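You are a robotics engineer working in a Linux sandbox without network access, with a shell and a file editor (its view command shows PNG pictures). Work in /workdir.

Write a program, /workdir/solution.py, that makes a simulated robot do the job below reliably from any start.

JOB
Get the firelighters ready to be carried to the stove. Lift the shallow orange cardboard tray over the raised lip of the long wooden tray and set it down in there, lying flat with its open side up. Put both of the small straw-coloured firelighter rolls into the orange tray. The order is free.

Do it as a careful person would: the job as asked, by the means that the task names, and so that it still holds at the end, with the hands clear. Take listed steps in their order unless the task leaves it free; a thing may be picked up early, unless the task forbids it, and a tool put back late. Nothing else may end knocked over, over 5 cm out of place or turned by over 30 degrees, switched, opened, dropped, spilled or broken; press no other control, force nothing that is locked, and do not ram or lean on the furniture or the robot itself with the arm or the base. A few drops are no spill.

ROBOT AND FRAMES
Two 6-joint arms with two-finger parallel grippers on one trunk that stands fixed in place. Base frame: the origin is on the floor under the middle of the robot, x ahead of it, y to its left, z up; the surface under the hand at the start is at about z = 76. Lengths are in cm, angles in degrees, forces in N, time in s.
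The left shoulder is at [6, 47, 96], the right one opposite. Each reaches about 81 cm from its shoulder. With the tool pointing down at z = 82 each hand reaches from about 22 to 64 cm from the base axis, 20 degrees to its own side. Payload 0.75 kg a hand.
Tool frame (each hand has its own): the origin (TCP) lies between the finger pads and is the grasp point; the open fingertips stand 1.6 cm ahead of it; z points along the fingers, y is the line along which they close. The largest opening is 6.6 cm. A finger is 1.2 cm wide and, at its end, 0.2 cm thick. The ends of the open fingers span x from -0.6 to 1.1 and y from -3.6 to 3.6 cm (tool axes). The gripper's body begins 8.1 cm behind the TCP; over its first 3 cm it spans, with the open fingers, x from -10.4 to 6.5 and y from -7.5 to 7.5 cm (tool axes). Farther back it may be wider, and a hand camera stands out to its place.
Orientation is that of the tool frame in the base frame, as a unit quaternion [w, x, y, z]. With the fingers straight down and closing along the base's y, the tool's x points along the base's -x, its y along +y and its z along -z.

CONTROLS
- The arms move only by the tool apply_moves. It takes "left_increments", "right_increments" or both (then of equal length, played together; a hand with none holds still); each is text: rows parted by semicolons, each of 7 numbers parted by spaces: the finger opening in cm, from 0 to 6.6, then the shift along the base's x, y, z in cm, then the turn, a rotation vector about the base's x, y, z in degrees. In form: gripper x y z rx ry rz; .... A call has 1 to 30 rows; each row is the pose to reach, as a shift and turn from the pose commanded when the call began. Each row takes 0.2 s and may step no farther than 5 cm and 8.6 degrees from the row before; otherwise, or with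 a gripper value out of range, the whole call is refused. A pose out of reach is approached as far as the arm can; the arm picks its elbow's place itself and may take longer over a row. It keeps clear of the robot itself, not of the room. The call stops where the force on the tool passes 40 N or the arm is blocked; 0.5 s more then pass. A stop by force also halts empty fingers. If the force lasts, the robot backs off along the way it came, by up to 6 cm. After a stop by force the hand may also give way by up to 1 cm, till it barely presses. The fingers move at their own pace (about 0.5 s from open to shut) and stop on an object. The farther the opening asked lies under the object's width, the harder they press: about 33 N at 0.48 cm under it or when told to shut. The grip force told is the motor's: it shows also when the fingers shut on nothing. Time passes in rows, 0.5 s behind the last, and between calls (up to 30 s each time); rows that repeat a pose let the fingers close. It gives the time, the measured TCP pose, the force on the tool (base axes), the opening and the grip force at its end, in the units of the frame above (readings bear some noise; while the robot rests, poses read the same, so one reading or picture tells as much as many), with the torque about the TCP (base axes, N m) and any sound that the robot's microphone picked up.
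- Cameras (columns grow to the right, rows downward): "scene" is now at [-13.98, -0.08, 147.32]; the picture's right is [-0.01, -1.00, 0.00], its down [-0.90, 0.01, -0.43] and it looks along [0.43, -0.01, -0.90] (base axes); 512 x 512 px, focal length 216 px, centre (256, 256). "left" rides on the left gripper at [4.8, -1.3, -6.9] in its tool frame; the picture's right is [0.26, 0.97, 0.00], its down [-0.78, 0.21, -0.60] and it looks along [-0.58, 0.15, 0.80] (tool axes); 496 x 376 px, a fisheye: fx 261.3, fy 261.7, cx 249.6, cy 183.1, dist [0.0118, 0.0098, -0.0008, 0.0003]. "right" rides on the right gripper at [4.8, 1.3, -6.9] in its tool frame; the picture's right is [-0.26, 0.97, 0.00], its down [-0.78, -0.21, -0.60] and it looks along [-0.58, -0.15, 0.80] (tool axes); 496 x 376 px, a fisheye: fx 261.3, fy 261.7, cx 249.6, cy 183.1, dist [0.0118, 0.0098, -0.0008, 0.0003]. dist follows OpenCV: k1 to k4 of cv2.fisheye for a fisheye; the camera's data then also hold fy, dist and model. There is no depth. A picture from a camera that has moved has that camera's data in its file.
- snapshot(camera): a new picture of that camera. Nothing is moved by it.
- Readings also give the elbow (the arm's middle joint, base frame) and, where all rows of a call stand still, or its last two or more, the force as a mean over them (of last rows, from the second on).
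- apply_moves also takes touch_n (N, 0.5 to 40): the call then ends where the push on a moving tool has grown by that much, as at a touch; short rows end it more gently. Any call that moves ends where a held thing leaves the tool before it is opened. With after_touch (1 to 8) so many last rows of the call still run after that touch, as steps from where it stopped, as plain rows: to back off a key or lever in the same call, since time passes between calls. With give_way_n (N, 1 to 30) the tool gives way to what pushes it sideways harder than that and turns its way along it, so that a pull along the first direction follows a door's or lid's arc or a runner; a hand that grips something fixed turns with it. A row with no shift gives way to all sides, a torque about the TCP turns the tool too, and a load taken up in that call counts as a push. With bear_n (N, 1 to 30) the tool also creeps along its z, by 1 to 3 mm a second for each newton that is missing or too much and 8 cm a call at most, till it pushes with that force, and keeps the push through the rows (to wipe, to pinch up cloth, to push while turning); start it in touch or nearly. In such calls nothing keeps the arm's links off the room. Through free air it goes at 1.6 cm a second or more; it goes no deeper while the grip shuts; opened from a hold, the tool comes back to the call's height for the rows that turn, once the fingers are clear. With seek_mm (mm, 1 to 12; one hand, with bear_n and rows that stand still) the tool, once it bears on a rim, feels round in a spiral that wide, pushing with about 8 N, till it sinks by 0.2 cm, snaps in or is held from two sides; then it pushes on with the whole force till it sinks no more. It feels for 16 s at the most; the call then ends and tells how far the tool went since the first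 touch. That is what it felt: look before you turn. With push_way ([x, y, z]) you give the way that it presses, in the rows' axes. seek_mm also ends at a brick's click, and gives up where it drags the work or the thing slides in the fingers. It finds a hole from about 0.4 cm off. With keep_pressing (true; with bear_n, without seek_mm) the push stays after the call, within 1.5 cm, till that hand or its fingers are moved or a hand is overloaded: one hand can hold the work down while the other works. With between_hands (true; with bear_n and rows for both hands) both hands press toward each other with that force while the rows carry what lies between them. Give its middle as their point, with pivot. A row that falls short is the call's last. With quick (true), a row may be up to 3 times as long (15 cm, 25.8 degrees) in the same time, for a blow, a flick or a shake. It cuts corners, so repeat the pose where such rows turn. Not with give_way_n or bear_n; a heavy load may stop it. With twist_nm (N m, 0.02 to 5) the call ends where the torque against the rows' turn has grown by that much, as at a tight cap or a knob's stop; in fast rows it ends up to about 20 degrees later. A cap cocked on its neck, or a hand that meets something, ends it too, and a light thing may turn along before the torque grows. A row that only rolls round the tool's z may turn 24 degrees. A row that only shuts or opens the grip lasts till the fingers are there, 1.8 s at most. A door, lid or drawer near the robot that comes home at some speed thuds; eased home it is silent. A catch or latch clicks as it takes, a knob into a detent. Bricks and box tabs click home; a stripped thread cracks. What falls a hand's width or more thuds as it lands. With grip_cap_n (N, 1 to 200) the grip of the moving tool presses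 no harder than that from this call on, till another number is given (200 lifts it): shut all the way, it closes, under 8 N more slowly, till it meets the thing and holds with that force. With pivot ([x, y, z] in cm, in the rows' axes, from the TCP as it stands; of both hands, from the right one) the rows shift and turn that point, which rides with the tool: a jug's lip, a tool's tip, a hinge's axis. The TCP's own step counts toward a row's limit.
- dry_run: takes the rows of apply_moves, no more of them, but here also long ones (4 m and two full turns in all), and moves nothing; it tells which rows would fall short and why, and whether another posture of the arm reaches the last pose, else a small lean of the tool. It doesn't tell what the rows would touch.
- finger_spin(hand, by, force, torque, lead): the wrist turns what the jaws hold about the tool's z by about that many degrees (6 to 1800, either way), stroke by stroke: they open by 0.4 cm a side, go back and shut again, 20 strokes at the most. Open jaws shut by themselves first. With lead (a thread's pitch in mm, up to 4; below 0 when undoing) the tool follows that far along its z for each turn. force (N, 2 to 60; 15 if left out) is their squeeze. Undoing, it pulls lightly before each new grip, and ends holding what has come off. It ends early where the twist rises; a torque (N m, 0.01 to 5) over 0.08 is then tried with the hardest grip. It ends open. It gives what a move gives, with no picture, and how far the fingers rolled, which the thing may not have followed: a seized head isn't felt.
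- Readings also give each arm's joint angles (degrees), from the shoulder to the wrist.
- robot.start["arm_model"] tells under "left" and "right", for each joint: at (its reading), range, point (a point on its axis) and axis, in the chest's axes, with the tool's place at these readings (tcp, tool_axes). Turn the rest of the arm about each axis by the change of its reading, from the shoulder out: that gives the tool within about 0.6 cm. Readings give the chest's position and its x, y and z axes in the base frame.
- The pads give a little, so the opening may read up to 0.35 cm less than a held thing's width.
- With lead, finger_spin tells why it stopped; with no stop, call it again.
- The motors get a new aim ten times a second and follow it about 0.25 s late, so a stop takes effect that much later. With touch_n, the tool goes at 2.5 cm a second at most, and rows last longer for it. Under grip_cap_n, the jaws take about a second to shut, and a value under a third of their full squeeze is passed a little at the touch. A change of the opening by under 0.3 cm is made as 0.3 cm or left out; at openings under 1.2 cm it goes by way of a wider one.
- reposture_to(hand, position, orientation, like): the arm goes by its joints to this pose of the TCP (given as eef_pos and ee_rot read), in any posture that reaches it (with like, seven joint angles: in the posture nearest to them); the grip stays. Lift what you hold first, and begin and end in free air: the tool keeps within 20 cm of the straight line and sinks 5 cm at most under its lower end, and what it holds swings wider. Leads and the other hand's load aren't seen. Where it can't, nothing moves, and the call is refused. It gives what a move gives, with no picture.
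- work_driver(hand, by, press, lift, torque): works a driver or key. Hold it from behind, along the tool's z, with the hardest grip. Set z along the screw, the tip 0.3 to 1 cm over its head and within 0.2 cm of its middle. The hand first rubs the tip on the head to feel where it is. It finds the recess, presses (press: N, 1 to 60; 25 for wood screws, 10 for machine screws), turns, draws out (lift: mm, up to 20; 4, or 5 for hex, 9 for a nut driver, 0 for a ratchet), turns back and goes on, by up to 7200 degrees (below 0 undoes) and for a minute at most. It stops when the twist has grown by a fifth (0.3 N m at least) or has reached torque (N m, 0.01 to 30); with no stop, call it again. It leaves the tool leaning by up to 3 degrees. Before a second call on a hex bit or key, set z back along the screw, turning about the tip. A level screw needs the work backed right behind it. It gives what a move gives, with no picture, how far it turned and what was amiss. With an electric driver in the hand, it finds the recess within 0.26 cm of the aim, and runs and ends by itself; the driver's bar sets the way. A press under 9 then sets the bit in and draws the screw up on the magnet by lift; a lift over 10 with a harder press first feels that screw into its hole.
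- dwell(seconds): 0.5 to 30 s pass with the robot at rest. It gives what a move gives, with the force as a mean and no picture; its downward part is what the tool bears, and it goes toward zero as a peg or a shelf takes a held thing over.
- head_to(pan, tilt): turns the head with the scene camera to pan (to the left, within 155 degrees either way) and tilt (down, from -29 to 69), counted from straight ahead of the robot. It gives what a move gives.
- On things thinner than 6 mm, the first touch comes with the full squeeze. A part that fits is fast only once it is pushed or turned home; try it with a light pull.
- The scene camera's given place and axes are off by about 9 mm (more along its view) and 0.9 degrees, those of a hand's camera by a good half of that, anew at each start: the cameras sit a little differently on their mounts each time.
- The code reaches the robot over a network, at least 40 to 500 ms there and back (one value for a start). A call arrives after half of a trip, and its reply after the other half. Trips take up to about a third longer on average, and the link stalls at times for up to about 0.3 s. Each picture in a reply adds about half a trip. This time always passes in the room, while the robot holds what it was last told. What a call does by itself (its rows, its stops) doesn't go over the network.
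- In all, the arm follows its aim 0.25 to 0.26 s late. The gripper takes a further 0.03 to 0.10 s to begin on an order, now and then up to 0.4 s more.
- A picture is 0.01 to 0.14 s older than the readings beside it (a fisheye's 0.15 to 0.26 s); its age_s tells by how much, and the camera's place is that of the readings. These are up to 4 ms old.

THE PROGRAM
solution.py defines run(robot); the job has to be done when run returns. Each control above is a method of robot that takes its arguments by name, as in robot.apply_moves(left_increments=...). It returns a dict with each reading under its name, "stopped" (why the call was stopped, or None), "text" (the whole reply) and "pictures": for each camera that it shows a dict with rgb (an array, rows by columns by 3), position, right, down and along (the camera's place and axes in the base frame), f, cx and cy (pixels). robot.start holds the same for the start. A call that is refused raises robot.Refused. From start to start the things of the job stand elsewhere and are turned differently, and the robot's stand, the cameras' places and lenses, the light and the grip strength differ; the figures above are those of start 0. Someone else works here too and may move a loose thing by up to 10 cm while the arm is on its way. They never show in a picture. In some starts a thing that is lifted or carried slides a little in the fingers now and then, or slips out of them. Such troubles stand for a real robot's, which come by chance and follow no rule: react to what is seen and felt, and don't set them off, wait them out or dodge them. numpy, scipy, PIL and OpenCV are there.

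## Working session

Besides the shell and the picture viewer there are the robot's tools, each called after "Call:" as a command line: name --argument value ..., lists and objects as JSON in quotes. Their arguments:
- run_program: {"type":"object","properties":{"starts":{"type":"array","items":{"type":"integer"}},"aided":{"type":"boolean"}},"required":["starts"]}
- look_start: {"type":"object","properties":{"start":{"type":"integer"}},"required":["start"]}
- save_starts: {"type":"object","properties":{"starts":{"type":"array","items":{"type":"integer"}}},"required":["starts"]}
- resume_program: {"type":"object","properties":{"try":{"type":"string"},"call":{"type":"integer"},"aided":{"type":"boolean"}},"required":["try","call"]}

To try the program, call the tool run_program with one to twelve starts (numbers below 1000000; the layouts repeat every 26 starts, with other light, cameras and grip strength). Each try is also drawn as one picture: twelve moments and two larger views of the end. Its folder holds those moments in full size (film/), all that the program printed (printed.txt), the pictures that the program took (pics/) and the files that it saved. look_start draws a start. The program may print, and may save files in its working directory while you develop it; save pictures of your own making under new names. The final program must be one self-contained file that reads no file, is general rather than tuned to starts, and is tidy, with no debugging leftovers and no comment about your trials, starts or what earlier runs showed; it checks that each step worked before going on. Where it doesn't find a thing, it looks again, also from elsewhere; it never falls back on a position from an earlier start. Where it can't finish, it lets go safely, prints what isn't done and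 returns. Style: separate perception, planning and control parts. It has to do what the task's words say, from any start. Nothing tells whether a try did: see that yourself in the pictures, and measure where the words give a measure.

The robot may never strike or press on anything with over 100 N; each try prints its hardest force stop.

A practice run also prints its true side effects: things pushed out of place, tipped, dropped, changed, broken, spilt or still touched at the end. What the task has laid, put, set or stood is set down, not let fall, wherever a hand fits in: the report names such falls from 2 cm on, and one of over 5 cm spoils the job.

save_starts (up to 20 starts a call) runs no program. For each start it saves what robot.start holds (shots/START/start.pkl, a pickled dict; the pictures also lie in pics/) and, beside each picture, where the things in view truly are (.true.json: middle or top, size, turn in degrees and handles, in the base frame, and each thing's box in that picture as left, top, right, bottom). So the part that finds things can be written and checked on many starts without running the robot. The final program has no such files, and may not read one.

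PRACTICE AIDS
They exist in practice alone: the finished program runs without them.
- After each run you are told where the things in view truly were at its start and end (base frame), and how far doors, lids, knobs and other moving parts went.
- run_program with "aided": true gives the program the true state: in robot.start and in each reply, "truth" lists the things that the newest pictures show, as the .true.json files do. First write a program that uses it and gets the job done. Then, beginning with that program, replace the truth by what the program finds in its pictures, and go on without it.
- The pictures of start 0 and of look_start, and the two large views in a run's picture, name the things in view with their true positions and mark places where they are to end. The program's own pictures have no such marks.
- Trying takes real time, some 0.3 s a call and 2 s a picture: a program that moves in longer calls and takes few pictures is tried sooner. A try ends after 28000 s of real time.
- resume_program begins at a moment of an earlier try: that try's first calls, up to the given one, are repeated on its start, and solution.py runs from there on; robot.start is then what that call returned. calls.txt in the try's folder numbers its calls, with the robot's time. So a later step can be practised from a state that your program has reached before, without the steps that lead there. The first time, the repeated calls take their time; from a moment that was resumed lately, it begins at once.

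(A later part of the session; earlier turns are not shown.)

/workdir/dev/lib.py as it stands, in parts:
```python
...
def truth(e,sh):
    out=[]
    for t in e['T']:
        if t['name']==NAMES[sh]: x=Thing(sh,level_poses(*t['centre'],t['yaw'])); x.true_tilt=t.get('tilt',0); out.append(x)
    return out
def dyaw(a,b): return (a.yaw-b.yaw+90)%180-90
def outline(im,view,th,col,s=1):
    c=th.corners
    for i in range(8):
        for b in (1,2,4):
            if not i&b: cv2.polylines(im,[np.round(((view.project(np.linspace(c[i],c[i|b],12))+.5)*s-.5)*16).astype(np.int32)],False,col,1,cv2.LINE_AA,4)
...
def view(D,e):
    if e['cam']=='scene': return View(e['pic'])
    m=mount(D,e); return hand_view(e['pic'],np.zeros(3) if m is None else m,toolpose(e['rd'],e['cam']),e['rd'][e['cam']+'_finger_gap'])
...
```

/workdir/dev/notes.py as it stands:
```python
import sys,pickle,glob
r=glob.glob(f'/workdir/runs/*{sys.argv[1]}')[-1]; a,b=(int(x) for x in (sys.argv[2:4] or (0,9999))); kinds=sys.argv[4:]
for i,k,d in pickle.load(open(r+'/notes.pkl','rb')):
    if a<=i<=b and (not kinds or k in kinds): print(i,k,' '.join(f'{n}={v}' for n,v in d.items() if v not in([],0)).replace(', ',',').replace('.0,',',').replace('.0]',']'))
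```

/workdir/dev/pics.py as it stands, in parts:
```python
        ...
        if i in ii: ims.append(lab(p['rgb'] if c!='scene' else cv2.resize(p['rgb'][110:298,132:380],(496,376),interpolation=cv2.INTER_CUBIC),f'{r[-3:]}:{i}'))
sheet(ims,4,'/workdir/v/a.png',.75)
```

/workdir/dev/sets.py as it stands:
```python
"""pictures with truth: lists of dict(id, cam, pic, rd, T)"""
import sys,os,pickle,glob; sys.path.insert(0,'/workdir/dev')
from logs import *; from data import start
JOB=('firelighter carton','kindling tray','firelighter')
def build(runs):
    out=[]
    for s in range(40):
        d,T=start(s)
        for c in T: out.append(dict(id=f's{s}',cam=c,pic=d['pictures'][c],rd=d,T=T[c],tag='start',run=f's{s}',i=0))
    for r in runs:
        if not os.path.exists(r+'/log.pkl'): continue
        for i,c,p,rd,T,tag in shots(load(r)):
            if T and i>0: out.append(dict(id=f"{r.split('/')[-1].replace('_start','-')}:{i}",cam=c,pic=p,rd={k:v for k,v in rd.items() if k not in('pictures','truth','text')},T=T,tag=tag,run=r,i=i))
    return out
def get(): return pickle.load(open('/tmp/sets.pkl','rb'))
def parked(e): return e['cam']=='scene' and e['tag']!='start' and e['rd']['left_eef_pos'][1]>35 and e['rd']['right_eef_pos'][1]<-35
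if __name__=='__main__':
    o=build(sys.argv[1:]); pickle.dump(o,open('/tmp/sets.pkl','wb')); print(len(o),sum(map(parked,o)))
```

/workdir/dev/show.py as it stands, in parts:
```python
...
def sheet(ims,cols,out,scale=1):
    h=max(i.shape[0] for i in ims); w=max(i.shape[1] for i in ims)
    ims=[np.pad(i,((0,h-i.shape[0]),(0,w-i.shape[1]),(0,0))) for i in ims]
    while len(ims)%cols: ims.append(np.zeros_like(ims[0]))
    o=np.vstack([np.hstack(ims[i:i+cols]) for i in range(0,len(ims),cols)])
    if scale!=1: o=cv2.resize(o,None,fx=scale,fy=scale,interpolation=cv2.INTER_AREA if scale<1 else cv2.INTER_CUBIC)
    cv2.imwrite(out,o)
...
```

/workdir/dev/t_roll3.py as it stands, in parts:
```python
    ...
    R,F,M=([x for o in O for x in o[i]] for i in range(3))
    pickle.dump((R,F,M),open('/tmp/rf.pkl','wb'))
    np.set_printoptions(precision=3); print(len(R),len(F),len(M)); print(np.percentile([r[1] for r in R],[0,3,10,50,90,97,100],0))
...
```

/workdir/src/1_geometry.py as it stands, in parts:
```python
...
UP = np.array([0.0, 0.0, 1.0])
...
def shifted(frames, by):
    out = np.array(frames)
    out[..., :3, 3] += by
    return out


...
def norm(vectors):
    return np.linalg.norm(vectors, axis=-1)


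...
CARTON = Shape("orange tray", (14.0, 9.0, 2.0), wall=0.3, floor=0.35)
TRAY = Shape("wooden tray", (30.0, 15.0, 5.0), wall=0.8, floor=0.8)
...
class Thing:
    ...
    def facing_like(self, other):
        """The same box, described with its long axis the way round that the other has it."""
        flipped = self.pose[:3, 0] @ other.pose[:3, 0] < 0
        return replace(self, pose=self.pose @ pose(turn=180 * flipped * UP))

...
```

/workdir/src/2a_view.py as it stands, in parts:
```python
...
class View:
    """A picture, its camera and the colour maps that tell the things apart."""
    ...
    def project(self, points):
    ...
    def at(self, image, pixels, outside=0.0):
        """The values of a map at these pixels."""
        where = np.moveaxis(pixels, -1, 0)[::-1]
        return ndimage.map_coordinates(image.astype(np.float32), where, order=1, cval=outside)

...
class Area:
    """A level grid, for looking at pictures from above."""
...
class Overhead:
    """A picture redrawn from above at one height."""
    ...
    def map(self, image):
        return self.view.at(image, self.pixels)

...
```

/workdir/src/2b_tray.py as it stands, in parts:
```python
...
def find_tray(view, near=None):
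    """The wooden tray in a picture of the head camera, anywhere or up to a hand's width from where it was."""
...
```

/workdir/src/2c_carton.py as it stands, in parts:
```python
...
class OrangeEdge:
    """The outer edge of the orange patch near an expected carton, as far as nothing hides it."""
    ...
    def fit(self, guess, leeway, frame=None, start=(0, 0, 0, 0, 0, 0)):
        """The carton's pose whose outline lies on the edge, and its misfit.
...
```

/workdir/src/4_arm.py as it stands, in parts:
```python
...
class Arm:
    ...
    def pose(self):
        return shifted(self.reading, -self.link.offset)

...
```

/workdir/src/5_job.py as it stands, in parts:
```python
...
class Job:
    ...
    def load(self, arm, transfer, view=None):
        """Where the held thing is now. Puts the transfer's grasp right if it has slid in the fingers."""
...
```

```bash
cd /workdir && python dev/notes.py 008_start4 55 200 | cut -c1-330
```

```text
56 load offset=[-0.4,-2] load=([50.2,14.8,83.4],92,3) grasp=[6.7,-0.2,1.9] fit=[2.4,1,3]
57 carried offset=[-0.4,-2] seen=([51.1,14.6,83.3],83,2) load=([50.2,14.8,83.4],92,3) fit=[31.3,0.6,134]
57 over offset=[-1.2,-1.8] v=[-1.9,0.1,-5.4,0,-0,7.7]
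59 load offset=[-1.2,-1.8] load=([50.7,14.7,84.7],89,1) grasp=[6.7,-0.3,2.1] fit=[5.2,1,1]
61 load offset=[-1.2,-1.8] load=([50.3,15,84.3],92,3) grasp=[6.7,-0.4,2.1] fit=[2.4,1,3]
62 carried offset=[-1.2,-1.8] seen=([50.9,14.8,84.3],84,4) load=([50.3,15,84.3],92,3) fit=[7.2,0.8,134]
62 over offset=[-1.8,-1.6] v=[-1.6,-0.1,-6.5,0,-0,6.9]
64 load offset=[-1.8,-1.6] load=([49.7,15,81.5],96,1) grasp=[6.6,-0.4,2.2] fit=[4.2,0.9,1]
65 carried offset=[-1.8,-1.6] seen=([49.4,15.2,81.5],93,3) load=([49.7,15,81.5],96,1) fit=[8.8,0.8,130]
65 over offset=[-1.4,-1.8] v=[1,-0.6,-3.8,-0,0,-2.7]
67 load offset=[-1.4,-1.8] load=([50.5,14.5,84.4],95,1) grasp=[6.6,-0.3,2.1] fit=[4.1,0.9,1]
68 carried offset=[-1.4,-1.8] seen=([51,14.3,84.4],90,3) load=([50.5,14.5,84.4],95,1) fit=[7.2,0.8,135]
68 over offset=[-1.9,-1.6] v=[-0.7,0.3,-6.7,-0,-0,-0.4]
70 load offset=[-1.9,-1.6] load=([50.3,14.5,82.9],94,0) grasp=[6.6,-0.4,2.2] fit=[3.1,1,0]
71 carried offset=[-1.9,-1.6] seen=([49.2,14.6,82.8],85,2) load=([50.3,14.5,82.9],94,0) fit=[20,0.6,125]
71 over offset=[-0.9,-1.8] v=[0.2,-0.1,-5,0,-0,5.7]
73 load offset=[-0.9,-1.8] load=([49.5,14.6,82.8],97,4) grasp=[6.7,-0.4,2.2] fit=[4,1,4]
74 carried offset=[-0.9,-1.8] seen=([49.1,14.6,82.8],97,6) load=([49.5,14.6,82.8],97,4) fit=[20.2,0.4,138]
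74 over offset=[-0.5,-1.8] v=[1.8,0,-4.9,0,0,-6.3]
76 load offset=[-0.5,-1.8] load=([49.3,14.8,84],100,3) grasp=[6.6,-0.4,2.2] fit=[4.7,0.9,3]
78 load offset=[-0.5,-1.8] load=([50.3,14.5,86.2],93,6) grasp=[6.6,-0.3,2.1] fit=[5.6,0.9,6]
79 carried offset=[-0.5,-1.8] seen=([51.7,14.4,86.1],87,8) load=([50.3,14.5,86.2],93,6) fit=[5.9,0.9,134]
79 over offset=[-1.9,-1.7] v=[-2,0.4,-8.6,-0,-0,3.3]
81 load offset=[-1.9,-1.7] load=([50,14.9,82.8],94,3) grasp=[6.6,-0.4,2.2] fit=[3.8,1,3]
82 carried offset=[-1.9,-1.7] seen=([48.8,15.1,82.8],88,2) load=([50,14.9,82.8],94,3) fit=[18.7,0.5,137]
82 over offset=[-0.8,-1.9] v=[1,-0.3,-5.1,-0,-0,2]
84 load offset=[-0.8,-1.9] load=([50.2,14.6,85],95,1) grasp=[6.6,-0.4,2.2] fit=[4.3,1,1]
85 carried offset=[-0.8,-1.9] seen=([51.3,14.4,85.1],93,3) load=([50.2,14.6,85],95,1) fit=[11.4,0.7,124]
85 over offset=[-1.9,-1.7] v=[-0.8,0.3,-7.2,-0,0,-3]
87 load offset=[-1.9,-1.7] load=([50.5,14.9,82.7],94,3) grasp=[6.6,-0.4,2.2] fit=[5.7,0.9,3]
88 carried offset=[-1.9,-1.7] seen=([48.9,14.9,82.7],92,3) load=([50.5,14.9,82.7],94,3) fit=[21.5,0.4,130]
88 over offset=[-0.3,-1.8] v=[1.4,-0.2,-5,-0,-0,-1.7]
90 load offset=[-0.3,-1.8] load=([50,14.6,83.7],93,3) grasp=[6.6,-0.3,2.2] fit=[2.8,1,3]
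91 carried offset=[-0.3,-1.8] seen=([51.5,14.6,83.7],89,5) load=([50,14.6,83.7],93,3) fit=[8.1,0.8,132]
91 over offset=[-1.8,-1.8] v=[-1.5,0.1,-6.1,-0,-0,1.3]
93 load offset=[-1.8,-1.8] load=([49.8,15.1,82.1],93,3) grasp=[6.6,-0.4,2.1] fit=[4.1,1,3]
94 carried offset=[-1.8,-1.8] seen=([49.1,15.1,82.1],90,2) load=([49.8,15.1,82.1],93,3) fit=[12.5,0.5,134]
94 over offset=[-1.1,-1.8] v=[0.9,-0.3,-4.5,0,0,0.2]
96 load offset=[-1.1,-1.8] load=([50.1,14.7,83.4],93,2) grasp=[6.6,-0.4,2.2] fit=[3.3,1,2]
97 carried offset=[-1.1,-1.8] seen=([50.2,14.7,83.4],87,1) load=([50.1,14.7,83.4],93,2) fit=[24.6,0.6,125]
97 over offset=[-1.3,-1.8] v=[-0.5,-0.1,-5.7,0,0,3.3]
99 lowered offset=[-1.3,-1.8] v=-0.2
100 load offset=[-1.3,-1.8] load=([50.2,14.5,78.5],96,5) grasp=[6.6,-0.4,1.8] fit=[5.9,0.9,5]
104 carton offset=[-1.3,-1.8] seen=([49.9,14.3,77.9],99,3) was=([50.1,14.6,77.8],90,0) fit=[1.2,1,3]
104 inspect offset=[-1.6,-2.1] tray=([50.1,14.6,78.5],90,0) carton=([50.1,14.6,77.8],99,0) loose=[([37.2,18.4,77.2],120,0),([29.6,-8.8,77.2],15,0)] f=[([49.9,5],[0.23,0.08,7.61,3.14,0.38,0.28,0.1])]
106 survey offset=[-1.6,-2.1] tray=([50.1,14.6,78.5],90,0) carton=([51.7,14.8,77.8],99,0) loose=[([37.2,18.4,77.2],120,0),([28,-8.8,77.2],150,0)] tsc=[0.79,0.43] cc=[12.9,56.2] spots=[(0.09,[37,18]),(0.049,[28,-9]),(0.027,[58,34]),(0.026,[24,-0])]
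106 plan offset=[-1.6,-2.1] hand=left thing=firelighter roll at=([37.2,18.4,77.2],120,0) to=([51.3,17.7,78.4],-171,0) into=orange tray cost=1.6 opening=5.6 lean=11
109 roll offset=[-1.6,-2.1] seen=([36.3,19.4,77.2],124,0) was=([37.2,18.4,77.2],120,0) f=[([30.5,13.5],[0.83,0.07,8.64,2.66,0.19,0.16,0.14]),([31,19.3],[0.51,0.06,7.2,2.65,0.17,0.8,0.14]),([36.3,19.4],[0.88,0.07,6.77,2.46,0.13,0.21,0.17]),([37.3,13.7],[0.2,0.04,9.13,2.57,0.3,0.12,0.11]),([37.5,11.3],[0.28,0.05,7.19,2.42,0.35,0.1
111 roll offset=[-2.5,-1.1] seen=([37.9,18.9,77.2],102,0) was=([37.2,18.4,77.2],124,0) f=[([33,18.4],[0.55,0.07,5.11,2.65,0.23,0.47,0.12]),([37.9,18.9],[0.67,0.1,6.37,1.6,0.22,0.16,0.21]),([38.2,14.1],[0.86,0.07,8.21,2.44,0.35,0.14,0.14]),([37.9,18.9],[0.99,0.1,6.51,1.79,0.23,0.16,0.2]),([38.2,27.1],[0.61,0.1,4.92,2.45,0.27,0.86
111 aim offset=[-1.8,-0.7] v=[1,0.8,0.1,-0.2,-0.1,-22]
113 roll offset=[-1.8,-0.7] seen=([37.7,18,77.2],100,0) was=([37.2,18.4,77.2],102,0) f=[([37.7,18],[1,0.12,6.35,1.87,0.31,0.15,0.18])]
113 aim offset=[-1.2,-1.1] v=[0.8,-0.5,0.8,-0.9,-0.8,-2.4]
115 roll offset=[-1.2,-1.1] seen=([37.2,18.3,77.2],101,0) was=([37.2,18.4,77.2],100,0) f=[([37.2,18.3],[1,0.11,6.7,1.9,0.32,0.16,0.16])]
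115 aim offset=[-1.2,-1.2] v=[0.6,-0.5,0.6,-0.7,-0.9,0.8]
117 roll offset=[-1.2,-1.2] seen=([37,17.4,77.2],93,0) was=([37.2,18.4,77.2],101,0) f=[([37,17.4],[1,0.12,8.78,2.4,0.32,0.12,0.16]),([36.7,10.5],[0.1,0.06,6.97,3.3,0.4,0.08,0.15])]
117 aim offset=[-1.5,-2.2] v=[-0.2,-0.9,-0,0.2,-0.2,-7.3]
120 survey offset=[-1.5,-2.2] tray=([50.1,14.6,78.5],90,0) carton=([51.4,14.7,77.8],98,0) loose=[([37.2,18.4,77.2],93,0),([28,-8.8,77.2],150,0)] tsc=[0.79,0.43] cc=[6.3,16.2] spots=[(0.09,[37,18]),(0.05,[28,-9]),(0.024,[58,38]),(0.023,[59,34])]
120 plan offset=[-1.5,-2.2] hand=left thing=firelighter roll at=([37.2,18.4,77.2],93,0) to=([51.8,11.8,78.4],8,0) into=orange tray cost=2.1 opening=5.6 lean=11
123 roll offset=[-1.5,-2.2] seen=([36,20.5,77.2],114,0) was=([37.2,18.4,77.2],93,0) f=[([31.4,9.5],[0.47,0.06,7.13,2.92,0.37,0.43,0.15]),([36,20.5],[0.57,0.07,8.59,3.03,0.32,0.12,0.14]),([38.6,28.1],[0.16,0.05,8.75,3.1,0.39,0.1,0.16])]
125 survey offset=[-2.7,-0.1] tray=([50.1,14.6,78.5],90,0) carton=([51.4,14.7,77.8],98,0) loose=[([37.2,18.4,77.2],114,0),([29.6,-8.8,77.2],15,0)] tsc=[0.79,0.43] cc=[5.2,15] spots=[(0.09,[37,18]),(0.051,[30,-9]),(0.025,[24,-0]),(0.024,[24,-3])]
125 plan offset=[-2.7,-0.1] hand=left thing=firelighter roll at=([29.6,-8.8,77.2],15,0) to=([51,17.6,78.4],-172,0) into=orange tray cost=1.7 opening=5.6 lean=9
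129 roll offset=[-2.7,-0.1] seen=([31,-9.8,77.2],-179,0) was=([29.6,-8.8,77.2],15,0) f=[([31,-9.8],[0.88,0.07,6.02,2.53,0.09,0.19,0.18])]
131 roll offset=[-1.3,-1.1] seen=([28.9,-8.9,77.2],-174,0) was=([29.6,-8.8,77.2],1,0) f=[([28.9,-8.9],[1,0.13,6.89,2.08,0.12,0.27,0.2]),([31,-0.1],[0.12,0.04,6.44,2.9,0.34,0.38,0.15])]
131 aim offset=[-1.9,-1.2] v=[-0.7,-0.6,0.4,-0.9,0.1,5.4]
133 roll offset=[-1.9,-1.2] seen=([29.7,-8.7,77.2],-174,0) was=([29.6,-8.8,77.2],6,0) f=[([29.7,-8.7],[1,0.12,6.89,2.11,0.13,0.29,0.19])]
133 aim offset=[-1.8,-1.1] v=[0.1,0.2,0.3,-0,-0.3,0.6]
135 settled offset=[-1.8,-1.1] v=-0.3
141 load offset=[-1.8,-1.1] load=([50.3,17.3,87.3],-172,2) grasp=[-0.7,0.3,0.6] rise=0.25
141 carton offset=[-1.8,-1.1] seen=([50.5,13.5,77.9],100,2) was=([51.4,14.7,77.8],98,0) fit=[5.7,0.9,2,2.7,0.9,2]
141 over offset=[-2.7,-2.3] v=[-0.2,-1,-8.9,2.1,1,1.9]
143 load offset=[-2.7,-2.3] load=([50.9,17.6,81.8],-170,2) grasp=[-0.7,0.3,0.6] rise=0.28
143 carton offset=[-2.7,-2.3] seen=([51.6,14.8,77.9],100,1) was=([51.4,14.7,77.8],100,0) fit=[0.6,1,1]
143 over offset=[-2.6,-2.3] v=[0.2,0.1,-3.5,1.9,1.3,-0.3]
146 lowered offset=[-2.6,-2.3] v=0.2
150 carton offset=[-2.6,-2.3] seen=([51.3,14.2,77.9],99,4) was=([51.4,14.7,77.8],100,0) fit=[0.8,1,4]
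150 inspect offset=[-2.7,-2.7] tray=([50.1,14.6,78.5],90,0) carton=([51.4,14.7,77.8],99,0) packed=[([51.1,17.6,78.4],-167,0)] loose=[([37.2,18.4,77.2],114,0)] f=[([51.1,17.6],[0.74,0.18,5.11,2.2,0.13,0.24,0.13]),([60.6,23.3],[0.19,0.09,5.67,3.24,0.33,0.1,0.11])]
152 survey offset=[-2.7,-2.7] tray=([50.1,14.6,78.5],90,0) carton=([51.8,14.2,77.8],96,0) packed=[([51.6,17,78.4],-170,0)] loose=[([37.2,18.4,77.2],114,0)] tsc=[0.8,0.62] cc=[7.1,16.7] spots=[(0.09,[37,18]),(0.025,[24,-0]),(0.025,[24,12]),(0.025,[62,27])]
152 plan offset=[-2.7,-2.7] hand=left thing=firelighter roll at=([37.2,18.4,77.2],114,0) to=([52,11.6,78.4],96,0) into=orange tray cost=4.1 opening=5.6 lean=11
155 roll offset=[-2.7,-2.7] seen=([30.3,18.7,77.2],58,0) was=([37.2,18.4,77.2],114,0) f=[([30.5,13.8],[0.59,0.06,5.98,2.7,0.21,0.22,0.16]),([30.2,16.4],[0.1,0.05,8.44,3.33,0.3,0.4,0.15]),([30.3,18.7],[0.48,0.06,6.83,2.88,0.3,0.71,0.15]),([37.4,20.1],[0.19,0.08,6.16,1.31,0.22,0.17,0.18]),([47.1,26.3],[0.2,0.1,6.77,2.27,0.12,0.15,
158 survey offset=[-2.7,-2.7] tray=([50.1,14.6,78.5],90,0) carton=([51.6,14.1,77.8],98,0) packed=[([51.3,17,78.4],-168,0)] loose=[([24,-2.4,77.2],60,0)] tsc=[0.79,0.61] cc=[7.8,17.6] spots=[(0.025,[24,-2]),(0.024,[24,-0]),(0.023,[37,18]),(0.023,[58,38])]
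158 plan offset=[-2.7,-2.7] hand=left thing=firelighter roll at=([24,-2.4,77.2],60,0) to=([52,10.8,78.4],-172,0) into=orange tray cost=8.7 opening=4.2 lean=27
161 roll offset=[-2.7,-2.7] seen=None was=([24,-2.4,77.2],60,0)
164 survey offset=[-2.7,-2.7] tray=([50.1,14.6,78.5],90,0) carton=([51.8,14.2,77.8],96,0) packed=[([51.6,17,78.4],-170,0)] loose=[([58,38,77.2],15,0)] tsc=[0.8,0.62] cc=[7.2,15.5] spots=[(0.024,[58,38]),(0.023,[37,19]),(0.022,[59,34]),(0.021,[24,7])]
164 plan offset=[-2.7,-2.7] hand=left thing=firelighter roll at=([58,38,77.2],15,0) to=([52.1,11.3,78.4],6,0) into=orange tray cost=1.9 opening=5.6 lean=14
167 roll offset=[-2.7,-2.7] seen=([57.9,37.9,77.2],-179,0) was=([58,38,77.2],15,0) f=[([56.8,34.6],[0.53,0.08,6.6,3.06,0.22,0.6,0.12]),([57.9,37.9],[0.89,0.13,6.05,2.88,0.09,0.26,0.19])]
169 roll offset=[-2.8,-2.8] seen=([57.3,36.9,77.2],103,0) was=([58,38,77.2],1,0) f=[([56.4,47.3],[0.69,0.07,5.93,2.8,0.42,0.24,0.14]),([57.3,36.9],[0.49,0.13,6.91,3.15,0.22,0.29,0.21]),([58.1,38],[0.49,0.12,5.71,3.16,0.08,0.27,0.21]),([58.5,38],[0.17,0.04,7.37,3.09,0.1,0.31,0.2]),([66.1,43.7],[0.15,0.05,7.22,3.24,0.21,0.1,0.13])
169 aim offset=[-3.4,-3.9] v=[-0.4,-1,0.2,-0.1,-0.2,-77.7]
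171 roll offset=[-3.4,-3.9] seen=([58.6,37.2,77.2],102,0) was=([58,38,77.2],-77,0) f=[([58.6,37.2],[0.53,0.18,6.12,3.13,0.1,0.23,0.23]),([59.4,42.5],[1,0.09,8.21,2.48,0.33,0.66,0.24]),([64.2,43.5],[0.47,0.09,8.3,1.48,0.22,0.71,0.17])]
171 aim offset=[-2.8,-4.7] v=[0.9,-0.9,0.2,0,-1.3,-0.9]
173 roll offset=[-2.8,-4.7] seen=([58.3,36.9,77.2],125,0) was=([58,38,77.2],-78,0) f=[([58.3,36.9],[0.77,0.19,7.26,2.84,0.06,0.16,0.24])]
176 survey offset=[-2.8,-4.7] tray=([50.1,14.5,78.5],90,0) carton=([51.8,14.2,77.8],96,0) packed=[([51.7,17.1,78.4],-171,0)] loose=[([61.2,-0.4,77.2],45,0)] tsc=[0.79,0.62] cc=[7.4,16.9] spots=[(0.026,[61,-0]),(0.024,[59,34]),(0.023,[24,0]),(0.023,[37,18])]
178 carton offset=[-2.8,-4.7] seen=([51.3,16.7,77.5],99,4) was=([51.8,14.2,77.8],96,0) fit=[2.3,1,4]
178 inspect offset=[-3.3,-2.2] tray=([50.1,14.5,78.5],90,0) carton=([51.8,14.2,77.8],99,0) packed=[([50.9,17,78.4],-174,0)] loose=[([52,4.6,78.4],-180,0)] f=[([50.9,17],[1,0.24,5.55,2.18,0.09,0.26,0.16]),([52,4.6],[0.62,0.12,7.3,3.06,0.13,0.39,0.15]),([52.4,4.6],[0.61,0.11,7.49,3.07,0.12,0.33,0.15]),([61.2,21.2],[0.45,0.12,4.76,
180 survey offset=[-3.3,-2.2] tray=([50.1,14.5,78.5],90,0) carton=([51.9,14.2,77.8],99,0) packed=[([51,17,78.4],-175,0)] loose=[([52,4.6,78.4],-180,0)] tsc=[0.8,0.62] cc=[9.9,17.7] spots=[(0.023,[37,18]),(0.023,[59,34]),(0.021,[24,12]),(0.02,[24,7])]
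182 carton offset=[-3.3,-2.2] seen=([51.9,14.1,77.8],99,3) was=([51.9,14.2,77.8],99,0) fit=[1.4,1,3]
182 inspect offset=[-3.2,-2.2] tray=([50.1,14.5,78.5],90,0) carton=([51.9,14.2,77.8],99,0) packed=[([51.1,17.1,78.4],-173,0)] loose=[([61,22.9,78.4],66,0)] f=[([51.1,17.1],[1,0.23,5.79,2.26,0.16,0.27,0.17]),([61,22.9],[0.34,0.08,5.53,3.01,0.3,0.1,0.1])]
184 survey offset=[-3.2,-2.2] tray=([50.1,14.5,78.5],90,0) carton=([51.8,14.2,77.8],98,0) packed=[([51,17.1,78.4],-175,0)] loose=[([61,22.9,78.4],66,0)] tsc=[0.79,0.62] cc=[7.7,17] spots=[(0.023,[24,12]),(0.023,[37,19]),(0.021,[59,34]),(0.019,[24,-10])]
184 plan offset=[-3.2,-2.2] hand=left thing=firelighter roll at=([61,22.9,78.4],66,0) to=([52.1,11.3,78.4],-172,0) into=orange tray cost=7.8 opening=4.2 lean=21
187 roll offset=[-3.2,-2.2] seen=None was=([61,22.9,78.4],66,0) f=[([58.8,15.8],[0.1,0.07,8.13,1.86,0.46,0.19,0.1]),([69.8,18],[0.13,0.05,6.55,3.22,0.41,0.12,0.12])]
190 survey offset=[-3.2,-2.2] tray=([50.1,14.5,78.5],90,0) carton=([51.7,14.2,77.8],97,0) packed=[([51,17.1,78.4],-175,0)] loose=[([24,6.4,77.2],120,0)] tsc=[0.79,0.62] cc=[7.3,17.1] spots=[(0.023,[24,6]),(0.023,[37,18]),(0.022,[24,12]),(0.022,[59,34])]
```

```bash
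cd /workdir/dev && cat > t_crop.py <<'E'
from lib import *
import pickle
D=get(); byid={(e['id']):e for e in D if e['cam']!='scene'}
R,F,M=pickle.load(open('/tmp/rf.pkl','rb'))
ims=[]
F=sorted(F,key=lambda r:-r[1][0])
for id_,f,c in F[::max(1,len(F)//36)][:40]:
    v=view(D,byid[id_]); top=Overhead(v,Area(c+.3*UP,(7,7),0.08))
    im=np.stack([top.map(v.rgb[...,k]) for k in range(3)],-1).astype(np.uint8)
    im=lab(im,''); cv2.circle(im,(88,88),3,(255,0,0),-1); cv2.putText(im,f'{id_} {f[0]:.2f}',(2,12),0,.45,(255,0,0),1); ims.append(im)
sheet(ims,8,'/workdir/v/a.png')
E
python t_crop.py
```

```text
(no output)
```

View /workdir/v/a.png

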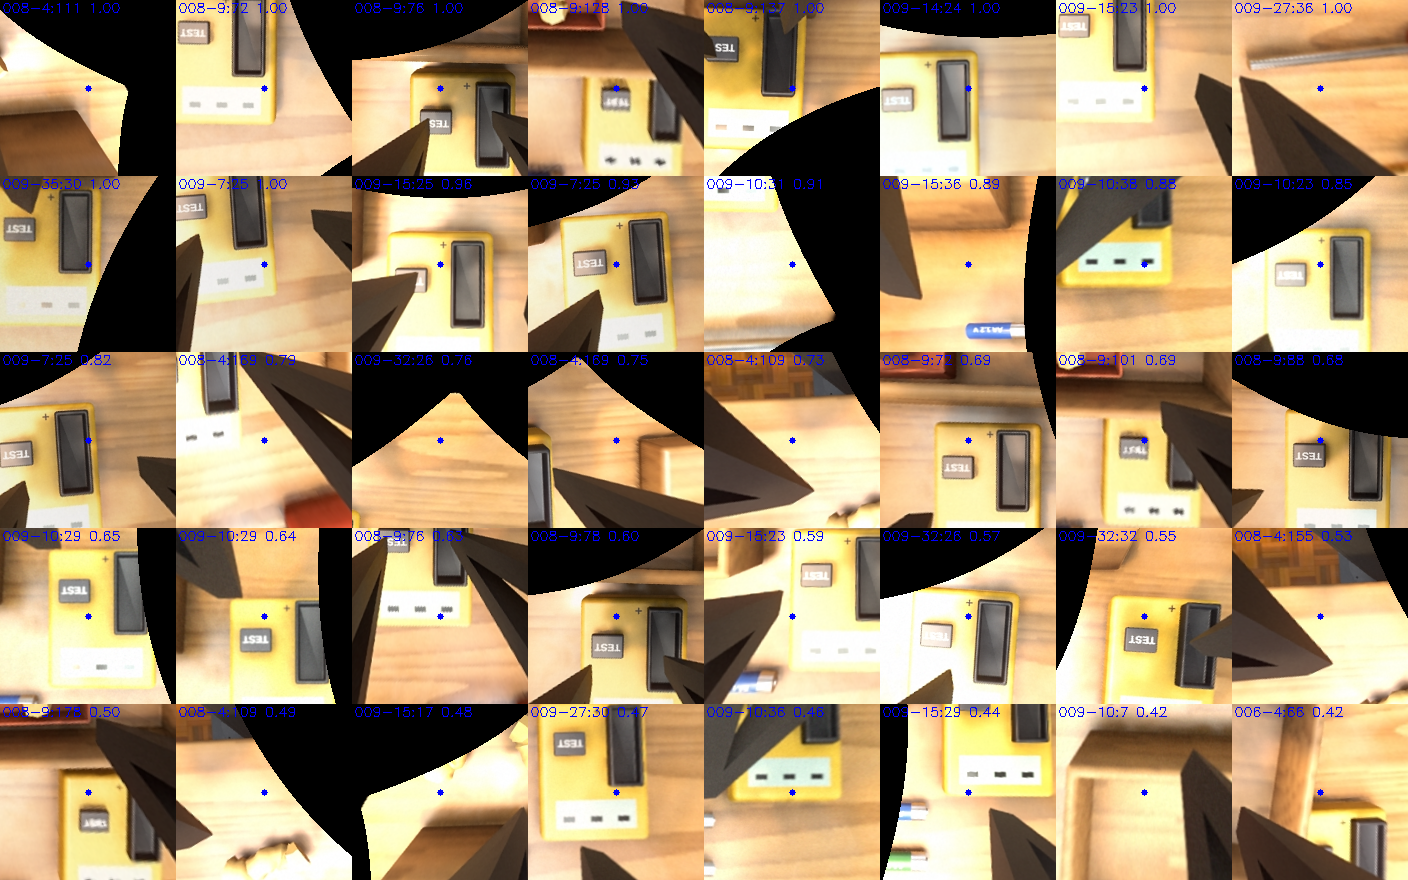

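```bash
cd /workdir/dev && cat t_carried.py; cat > t_car2.py <<'E'
from lib import *
D=get(); ims=[]
for e in D:
    if e['cam']=='scene' and e['run'].endswith('008_start4') and e['i'] in (57,62,71,74,79,82,88,97):
        v=View(e['pic']); t=truth(e,CARTON)[0]; print(e['i'],t.centre,round(t.yaw),t.true_tilt)
        edge=OrangeEdge(v,t,3.5); c,m=edge.fit(t,np.array([2,2,.2,2,2,6])); print('   ',c.centre,round(c.yaw),round(m,1))
        s=5; im=cv2.resize(v.rgb.astype(np.uint8),None,fx=s,fy=s,interpolation=cv2.INTER_CUBIC)
        outline(im,v,c,(0,0,255),s)
        for p in v.project(v.eye+edge.rays*50): cv2.circle(im,tuple(np.round((p+.5)*s-.5).astype(int)),1,(0,255,0),-1)
        p=np.round(v.project(t.centre)*s).astype(int); ims.append(lab(im[p[1]-130:p[1]+130,p[0]-180:p[0]+180],e['i']))
sheet(ims,4,'/workdir/v/a.png')
E
python t_car2.py
```

```text
from lib import *
import pickle
D=get(); C=pickle.load(open('/tmp/trays.pkl','rb')); ims=[]; prev=None; held=None; R=[]
for e in D:
    if e['tag']=='start': continue
    if e['id'] in C and e['cam']=='scene':
        prev=Thing(TRAY,C[e['id']]); off=prev.centre-truth(e,TRAY)[0].centre; continue
    h=[h for h in('left','right') if e['rd'][h+'_grip_force']>3 and e['rd'][h+'_finger_gap']<1.2]
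    if e['cam']!='scene' or not h or not truth(e,CARTON): continue
    h=h[0]; T=truth(e,CARTON)[0]; TT=truth(e,TRAY)[0]; tp=toolpose(e['rd'],h)
    if norm((T.centre-TT.centre)[:2])>8: continue
    v=View(e['pic']); t0=time.time(); t=find_tray(v,prev); sc=DBG['tray']
    g=Thing(CARTON,level_poses(*(T.centre+off+[.8,-.8,0.2]),T.yaw+4)); edge=OrangeEdge(v,g,2.5); im=dim(v,e['id']); outline(im,v,t,(255,0,0))
    if len(edge.rays)>15:
        c,cost=edge.fit(g,np.array([2,2,.2,2,2,6])); outline(im,v,c,(0,255,0))
        rel=t.local(c.centre)*np.sign(t.pose[:3,0]@TT.pose[:3,0])-TT.local(T.centre); r=np.array([*rel[:2],(dyaw(c,t)-dyaw(T,TT)+90)%180-90])
        print(e['id'],len(edge.rays),'cost %.1f ag %.2f'%(cost,edge.agreement(c)),'rel',r,'tray err',(t.centre-off-TT.centre)[:2],'%.1f'%dyaw(t,TT),'sc',[float(s) for s,p in sc][:3],'z %.1f'%T.centre[2])
    else: print(e['id'],'few',len(edge.rays))
    p=np.round(v.project(TT.centre)).astype(int); ims.append(lab(im[p[1]-60:p[1]+60,p[0]-70:p[0]+70,::-1].repeat(2,0).repeat(2,1),e['id']))
sheet(ims,6,'../v/b.png')
57 [49.9 12.8 83.2] 90 6
    [51.   14.67 83.22] 83 30.7
62 [49.2 13.1 84.2] 91 9
    [50.93 14.8  84.23] 83 9.1
71 [48.7 12.9 82.7] 95 9
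    [49.33 14.63 82.7 ] 86 20.8
74 [49.2 12.9 82.7] 100 9
    [49.29 14.53 82.73] 98 22.9
79 [49.9 12.7 86.2] 91 10
    [51.55 14.38 86.24] 86 10.5
82 [48.3 13.2 82.7] 94 11
    [48.84 15.08 82.72] 88 18.1
88 [48.8 13.1 82.7] 94 10
    [48.9  15.01 82.7 ] 90 20.0
97 [49.2 12.9 83.4] 93 11
    [49.81 14.76 83.41] 86 24.8
```

View /workdir/v/a.png

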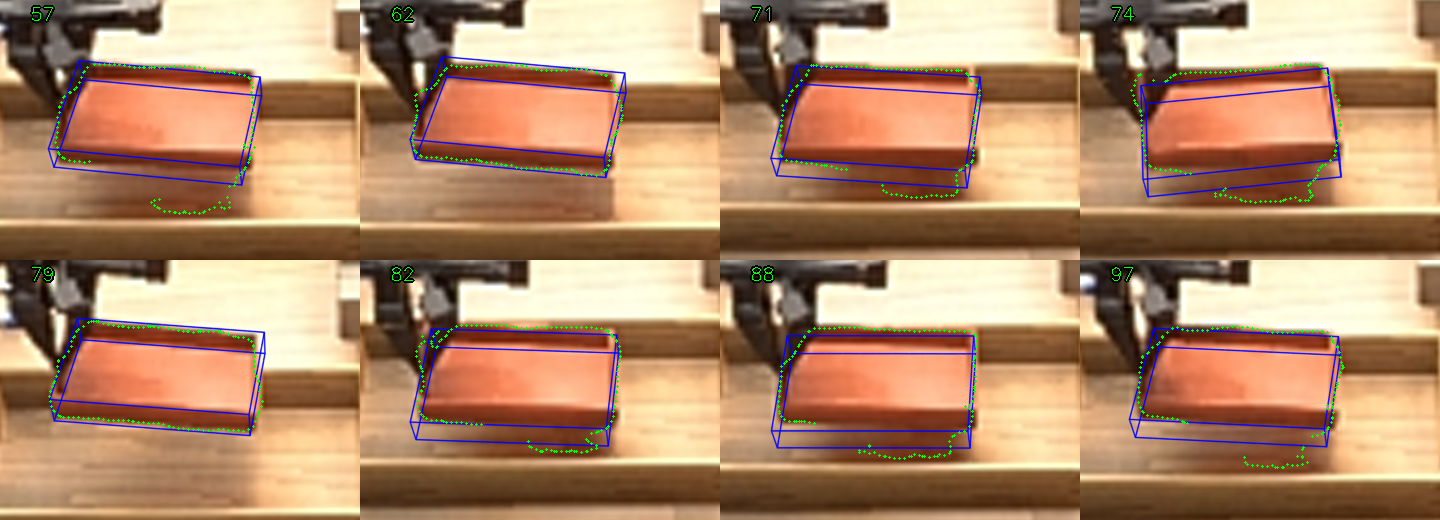

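```bash
cd /workdir/dev && cat > t_car3.py <<'E'
from lib import *
import pickle
D=get(); ims=[]
for e in D:
    if e['tag']=='start' or e['cam']!='scene' or not truth(e,CARTON): continue
    h=[h for h in('left','right') if e['rd'][h+'_grip_force']>3 and e['rd'][h+'_finger_gap']<1.2]
    if not h: continue
    T=truth(e,CARTON)[0]; TT=truth(e,TRAY)[0]
    if norm((T.centre-TT.centre)[:2])>8: continue
    v=View(e['pic']); t=find_tray(v,TT)
    if t is None: print(e['id'],'no tray'); continue
    t=t.facing_like(TT); g=Thing(CARTON,t.pose@np.linalg.inv(TT.pose)@T.pose); s=e['id']+' tilt %d'%T.true_tilt
    for ORANGE_ in (.56,.6,.65,.7,.75):
        import lib; lib.ORANGE=ORANGE_
        edge=OrangeEdge(v,g,3.5)
        if len(edge.rays)<30: s+=' | few'; continue
        c,m=edge.fit(Thing(CARTON,shifted(g.pose,(.7,-.7,0))),np.array([2,2,.2,2,2,6])); s+=' | %4.1f %4.1f %4.1f %3d'%(m,*(c.centre-g.centre)[:2],dyaw(c,g))
    lib.ORANGE=.6
    p=v.project(g.centre+np.array([[x,y,0] for x in(-2,0,2) for y in(-2,0,2)])); print(s,' red %.2f'%np.median(v.at(v.redness,p)))
E
python t_car3.py
```

```text
005-0:92 tilt 1 |  6.0 -0.3  0.3  -1 |  4.9 -0.2  0.2  -1 |  6.7 -0.1  0.2  -1 | few | few  red 0.64
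005-3:21 tilt 11 | 13.7 -0.2  0.4  -2 | 14.3 -0.0  0.4  -2 | 17.3  0.1  0.5   0 | 36.2  0.2 -0.4  10 | few  red 0.67
005-6:45 tilt 3 |  8.3 -0.3  0.4   0 |  7.6 -0.1  0.4   1 | 13.9  0.1  0.4   1 | 31.2  0.1  0.2   3 | few  red 0.70
005-7:22 tilt 2 |  7.4 -0.4 -0.0  -2 |  9.2 -0.3 -0.0  -2 |  7.8  0.1 -0.3   1 | few | few  red 0.64
006-2:44 tilt 5 |  5.1 -0.4  0.1  -3 |  3.7 -0.2  0.1  -2 |  6.4 -0.0  0.2  -2 | 20.4 -0.9 -1.0  -6 | few  red 0.69
006-2:47 tilt 4 | 19.5 -1.5  0.1   3 | 17.7 -1.0  0.5  -1 | 11.4 -0.3  0.4  -4 | 16.3 -0.1 -0.8  -7 | few  red 0.68
006-4:58 tilt 2 |  5.3  0.1  0.2  -1 |  3.9  0.2  0.1  -1 |  5.7  0.3  0.2   0 | 17.3 -1.0 -1.1   4 | few  red 0.67
006-4:61 tilt 2 | 15.5 -1.1  0.3   0 | 12.8 -0.6  0.3  -1 |  8.8  0.0  0.4   0 | 24.4  1.1 -1.3  -7 | few  red 0.67
006-5:21 tilt 4 | 35.0 -0.3  0.1  -1 |  8.2  0.0  0.2  -1 |  9.2  0.5  0.7  -2 | 27.2 -0.1  1.0   0 | few  red 0.65
006-5:24 tilt 1 | 32.9 -0.8  0.0  -2 |  6.3 -0.3  0.2  -1 | 19.5  0.3  0.5  -2 | 20.0  0.9  1.0   2 | few  red 0.65
006-8:45 tilt 7 |  2.9  0.7  0.1  -1 |  2.2  1.0  0.2   0 |  2.8  1.3  0.3   0 | few | few  red 0.40
006-8:48 tilt 4 |  6.7 -0.1  0.1   0 |  2.4  0.6  0.2   0 |  2.0  0.8  0.3   1 | 10.0  1.7  1.2   0 | few  red 0.37
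006-9:56 tilt 1 | 18.6 -2.0  0.7  -8 |  7.6 -0.6  0.5   0 | 12.1 -0.4  0.5   0 | 29.5  0.1 -0.7  10 | few  red 0.68
006-9:59 tilt 4 | 20.2 -1.6  0.6  -4 | 24.1 -0.9  0.6  -3 | 19.8  0.1  0.5   0 | 25.2  1.0 -0.4   5 | few  red 0.67
007-3:20 tilt 8 | 10.9 -0.1  0.4  -2 | 11.6  0.0  0.3  -2 | 14.2  0.4  0.2  -1 | 21.7 -1.3  1.3  -4 | few  red 0.68
007-3:23 tilt 7 | 20.9 -1.8  0.8  -7 | 20.5 -1.4  0.6  -5 | 13.1  0.0  0.2  -2 | 24.2 -1.4  1.5  -1 | few  red 0.68
008-0:48 tilt 2 |  6.8 -0.1  0.1  -3 |  6.1  0.1  0.1  -1 |  8.1  0.2  0.1  -1 | few | few  red 0.63
008-0:51 tilt 5 | 19.5 -2.0  0.9 -11 | 20.0 -1.4  0.8 -13 | 17.2 -0.4  0.1   0 | few | few  red 0.63
008-0:54 tilt 6 | 37.0 -2.1  0.4  -8 | 27.9 -1.2 -0.6   8 |  9.7  0.0 -0.0   5 | 16.6 -0.9  1.4  -2 | few  red 0.65
008-0:57 tilt 5 | 22.6 -1.4  0.5  -8 | 21.4 -0.8  0.4  -7 | 23.5 -0.3  0.2  -1 | few | few  red 0.63
008-0:60 tilt 6 |  5.4 -0.3  0.1   2 |  5.2 -0.1  0.1   3 |  7.7 -0.0  0.2   3 | few | few  red 0.64
008-0:63 tilt 6 | 23.6 -2.2  1.0 -10 | 25.2 -0.4  0.3  -1 |  9.1 -0.1  0.2   0 | few | few  red 0.63
008-0:66 tilt 6 | 28.7 -2.3  1.1 -11 | 11.6 -0.4  0.3   0 |  9.1  0.0  0.2   1 | few | few  red 0.63
008-19:22 tilt 2 |  2.9 -0.6 -0.2   0 |  3.5 -0.5 -0.1   0 |  7.1 -0.4  0.1   1 | few | few  red 0.68
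008-19:25 tilt 1 |  5.3 -0.3  0.0   1 |  2.9 -0.2  0.0   1 |  6.0 -0.1  0.3   1 | few | few  red 0.69
008-4:45 tilt 5 |  6.2  0.2 -0.3  -5 |  5.0  0.4 -0.2  -4 |  6.2  0.5 -0.1  -4 | 17.2 -0.8 -1.1  -4 | few  red 0.67
008-4:48 tilt 5 | 26.7 -0.8 -0.4  -8 |  4.8 -0.0 -0.4  -7 |  7.6  0.2 -0.3  -6 | 24.7  1.0 -0.5  -6 | few  red 0.67
008-4:51 tilt 6 | 19.9 -1.2 -0.3  -3 | 19.2 -1.0 -0.3  -3 |  6.9  0.2 -0.3  -3 | 18.9 -0.8 -1.9   1 | few  red 0.67
008-4:54 tilt 5 | 35.6 -1.0 -0.4  -4 | 31.9 -0.3 -0.4  -5 | 10.1  0.1 -0.5  -7 | 26.0 -0.5 -1.3  -4 | few  red 0.66
008-4:57 tilt 6 | 31.6 -1.6 -0.3 -10 | 30.0 -0.4 -0.4  -6 |  9.0  0.2 -0.5  -6 | 17.2 -0.8 -2.4   1 | few  red 0.67
008-4:62 tilt 9 | 30.6 -1.4 -0.2  -9 |  8.4  0.3 -0.5  -7 |  9.1  0.5 -0.2  -5 | 11.9 -0.9 -1.6  -4 | few  red 0.67
008-4:65 tilt 10 | 10.7 -0.3 -0.3  -4 |  9.5 -0.3 -0.3  -4 |  9.7  0.1 -0.4  -4 | 17.0 -0.9 -1.9  -7 | few  red 0.67
008-4:68 tilt 9 | 10.5 -0.2 -0.6  -6 |  7.5  0.0 -0.5  -5 |  9.1  0.2 -0.2  -3 | 16.5 -1.1 -1.5  -5 | few  red 0.67
008-4:71 tilt 9 | 18.7 -1.3 -0.3  -8 | 20.5 -0.7 -0.4  -9 | 10.1  0.1 -0.3  -5 | 28.4 -1.0 -1.9  -3 | few  red 0.68
008-4:74 tilt 9 | 25.1 -1.8 -0.4  -5 | 22.8 -1.4 -0.5  -1 | 10.4 -0.1 -0.3  -4 | few | few  red 0.67
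008-4:79 tilt 10 | 11.0  0.1 -0.4  -5 |  9.7  0.2 -0.5  -5 | 10.5  0.4 -0.3  -4 | 21.8 -1.2 -1.7  -6 | few  red 0.68
008-4:82 tilt 11 | 15.2 -0.9 -0.1  -6 | 17.9 -0.8 -0.2  -7 |  8.4  0.4 -0.3  -7 | 27.6 -1.1 -1.5  -4 | few  red 0.68
008-4:85 tilt 9 | 11.5  0.1 -0.5  -3 | 11.0  0.2 -0.4  -2 |  9.8  0.3 -0.2  -1 | 21.2 -0.9 -1.6  -4 | few  red 0.67
008-4:88 tilt 10 | 18.2 -1.4 -0.3  -5 | 19.9 -1.4 -0.2  -4 |  8.7  0.0 -0.2  -6 | 27.1 -1.4 -1.8  -5 | few  red 0.68
008-4:91 tilt 9 | 32.2 -1.2 -0.2  -5 |  9.1  0.1 -0.3  -3 | 10.1  0.4 -0.3  -4 | 19.2 -0.8 -1.5  -6 | few  red 0.68
008-4:94 tilt 11 | 13.6 -0.5 -0.3  -4 | 11.4 -0.5 -0.3  -3 |  9.1  0.3 -0.4  -7 | 18.8 -1.1 -1.6  -9 | few  red 0.68
008-4:97 tilt 11 | 24.6 -1.6 -0.1 -10 | 24.3 -0.8 -0.3  -6 | 10.1  0.1 -0.3  -4 | 23.4 -1.2 -1.7  -4 | few  red 0.67
008-9:39 tilt 2 | 13.3 -0.8  0.8  -1 | 14.0 -0.4  0.7   0 | 18.0 -0.1  0.7   0 | 22.6  1.3 -0.3   0 | few  red 0.67
008-9:42 tilt 3 | 20.7 -2.6  0.4  -8 | 17.8 -1.0  0.5   1 | 19.0 -0.5  0.5   1 | 24.8  1.7 -1.1   2 | few  red 0.66
```

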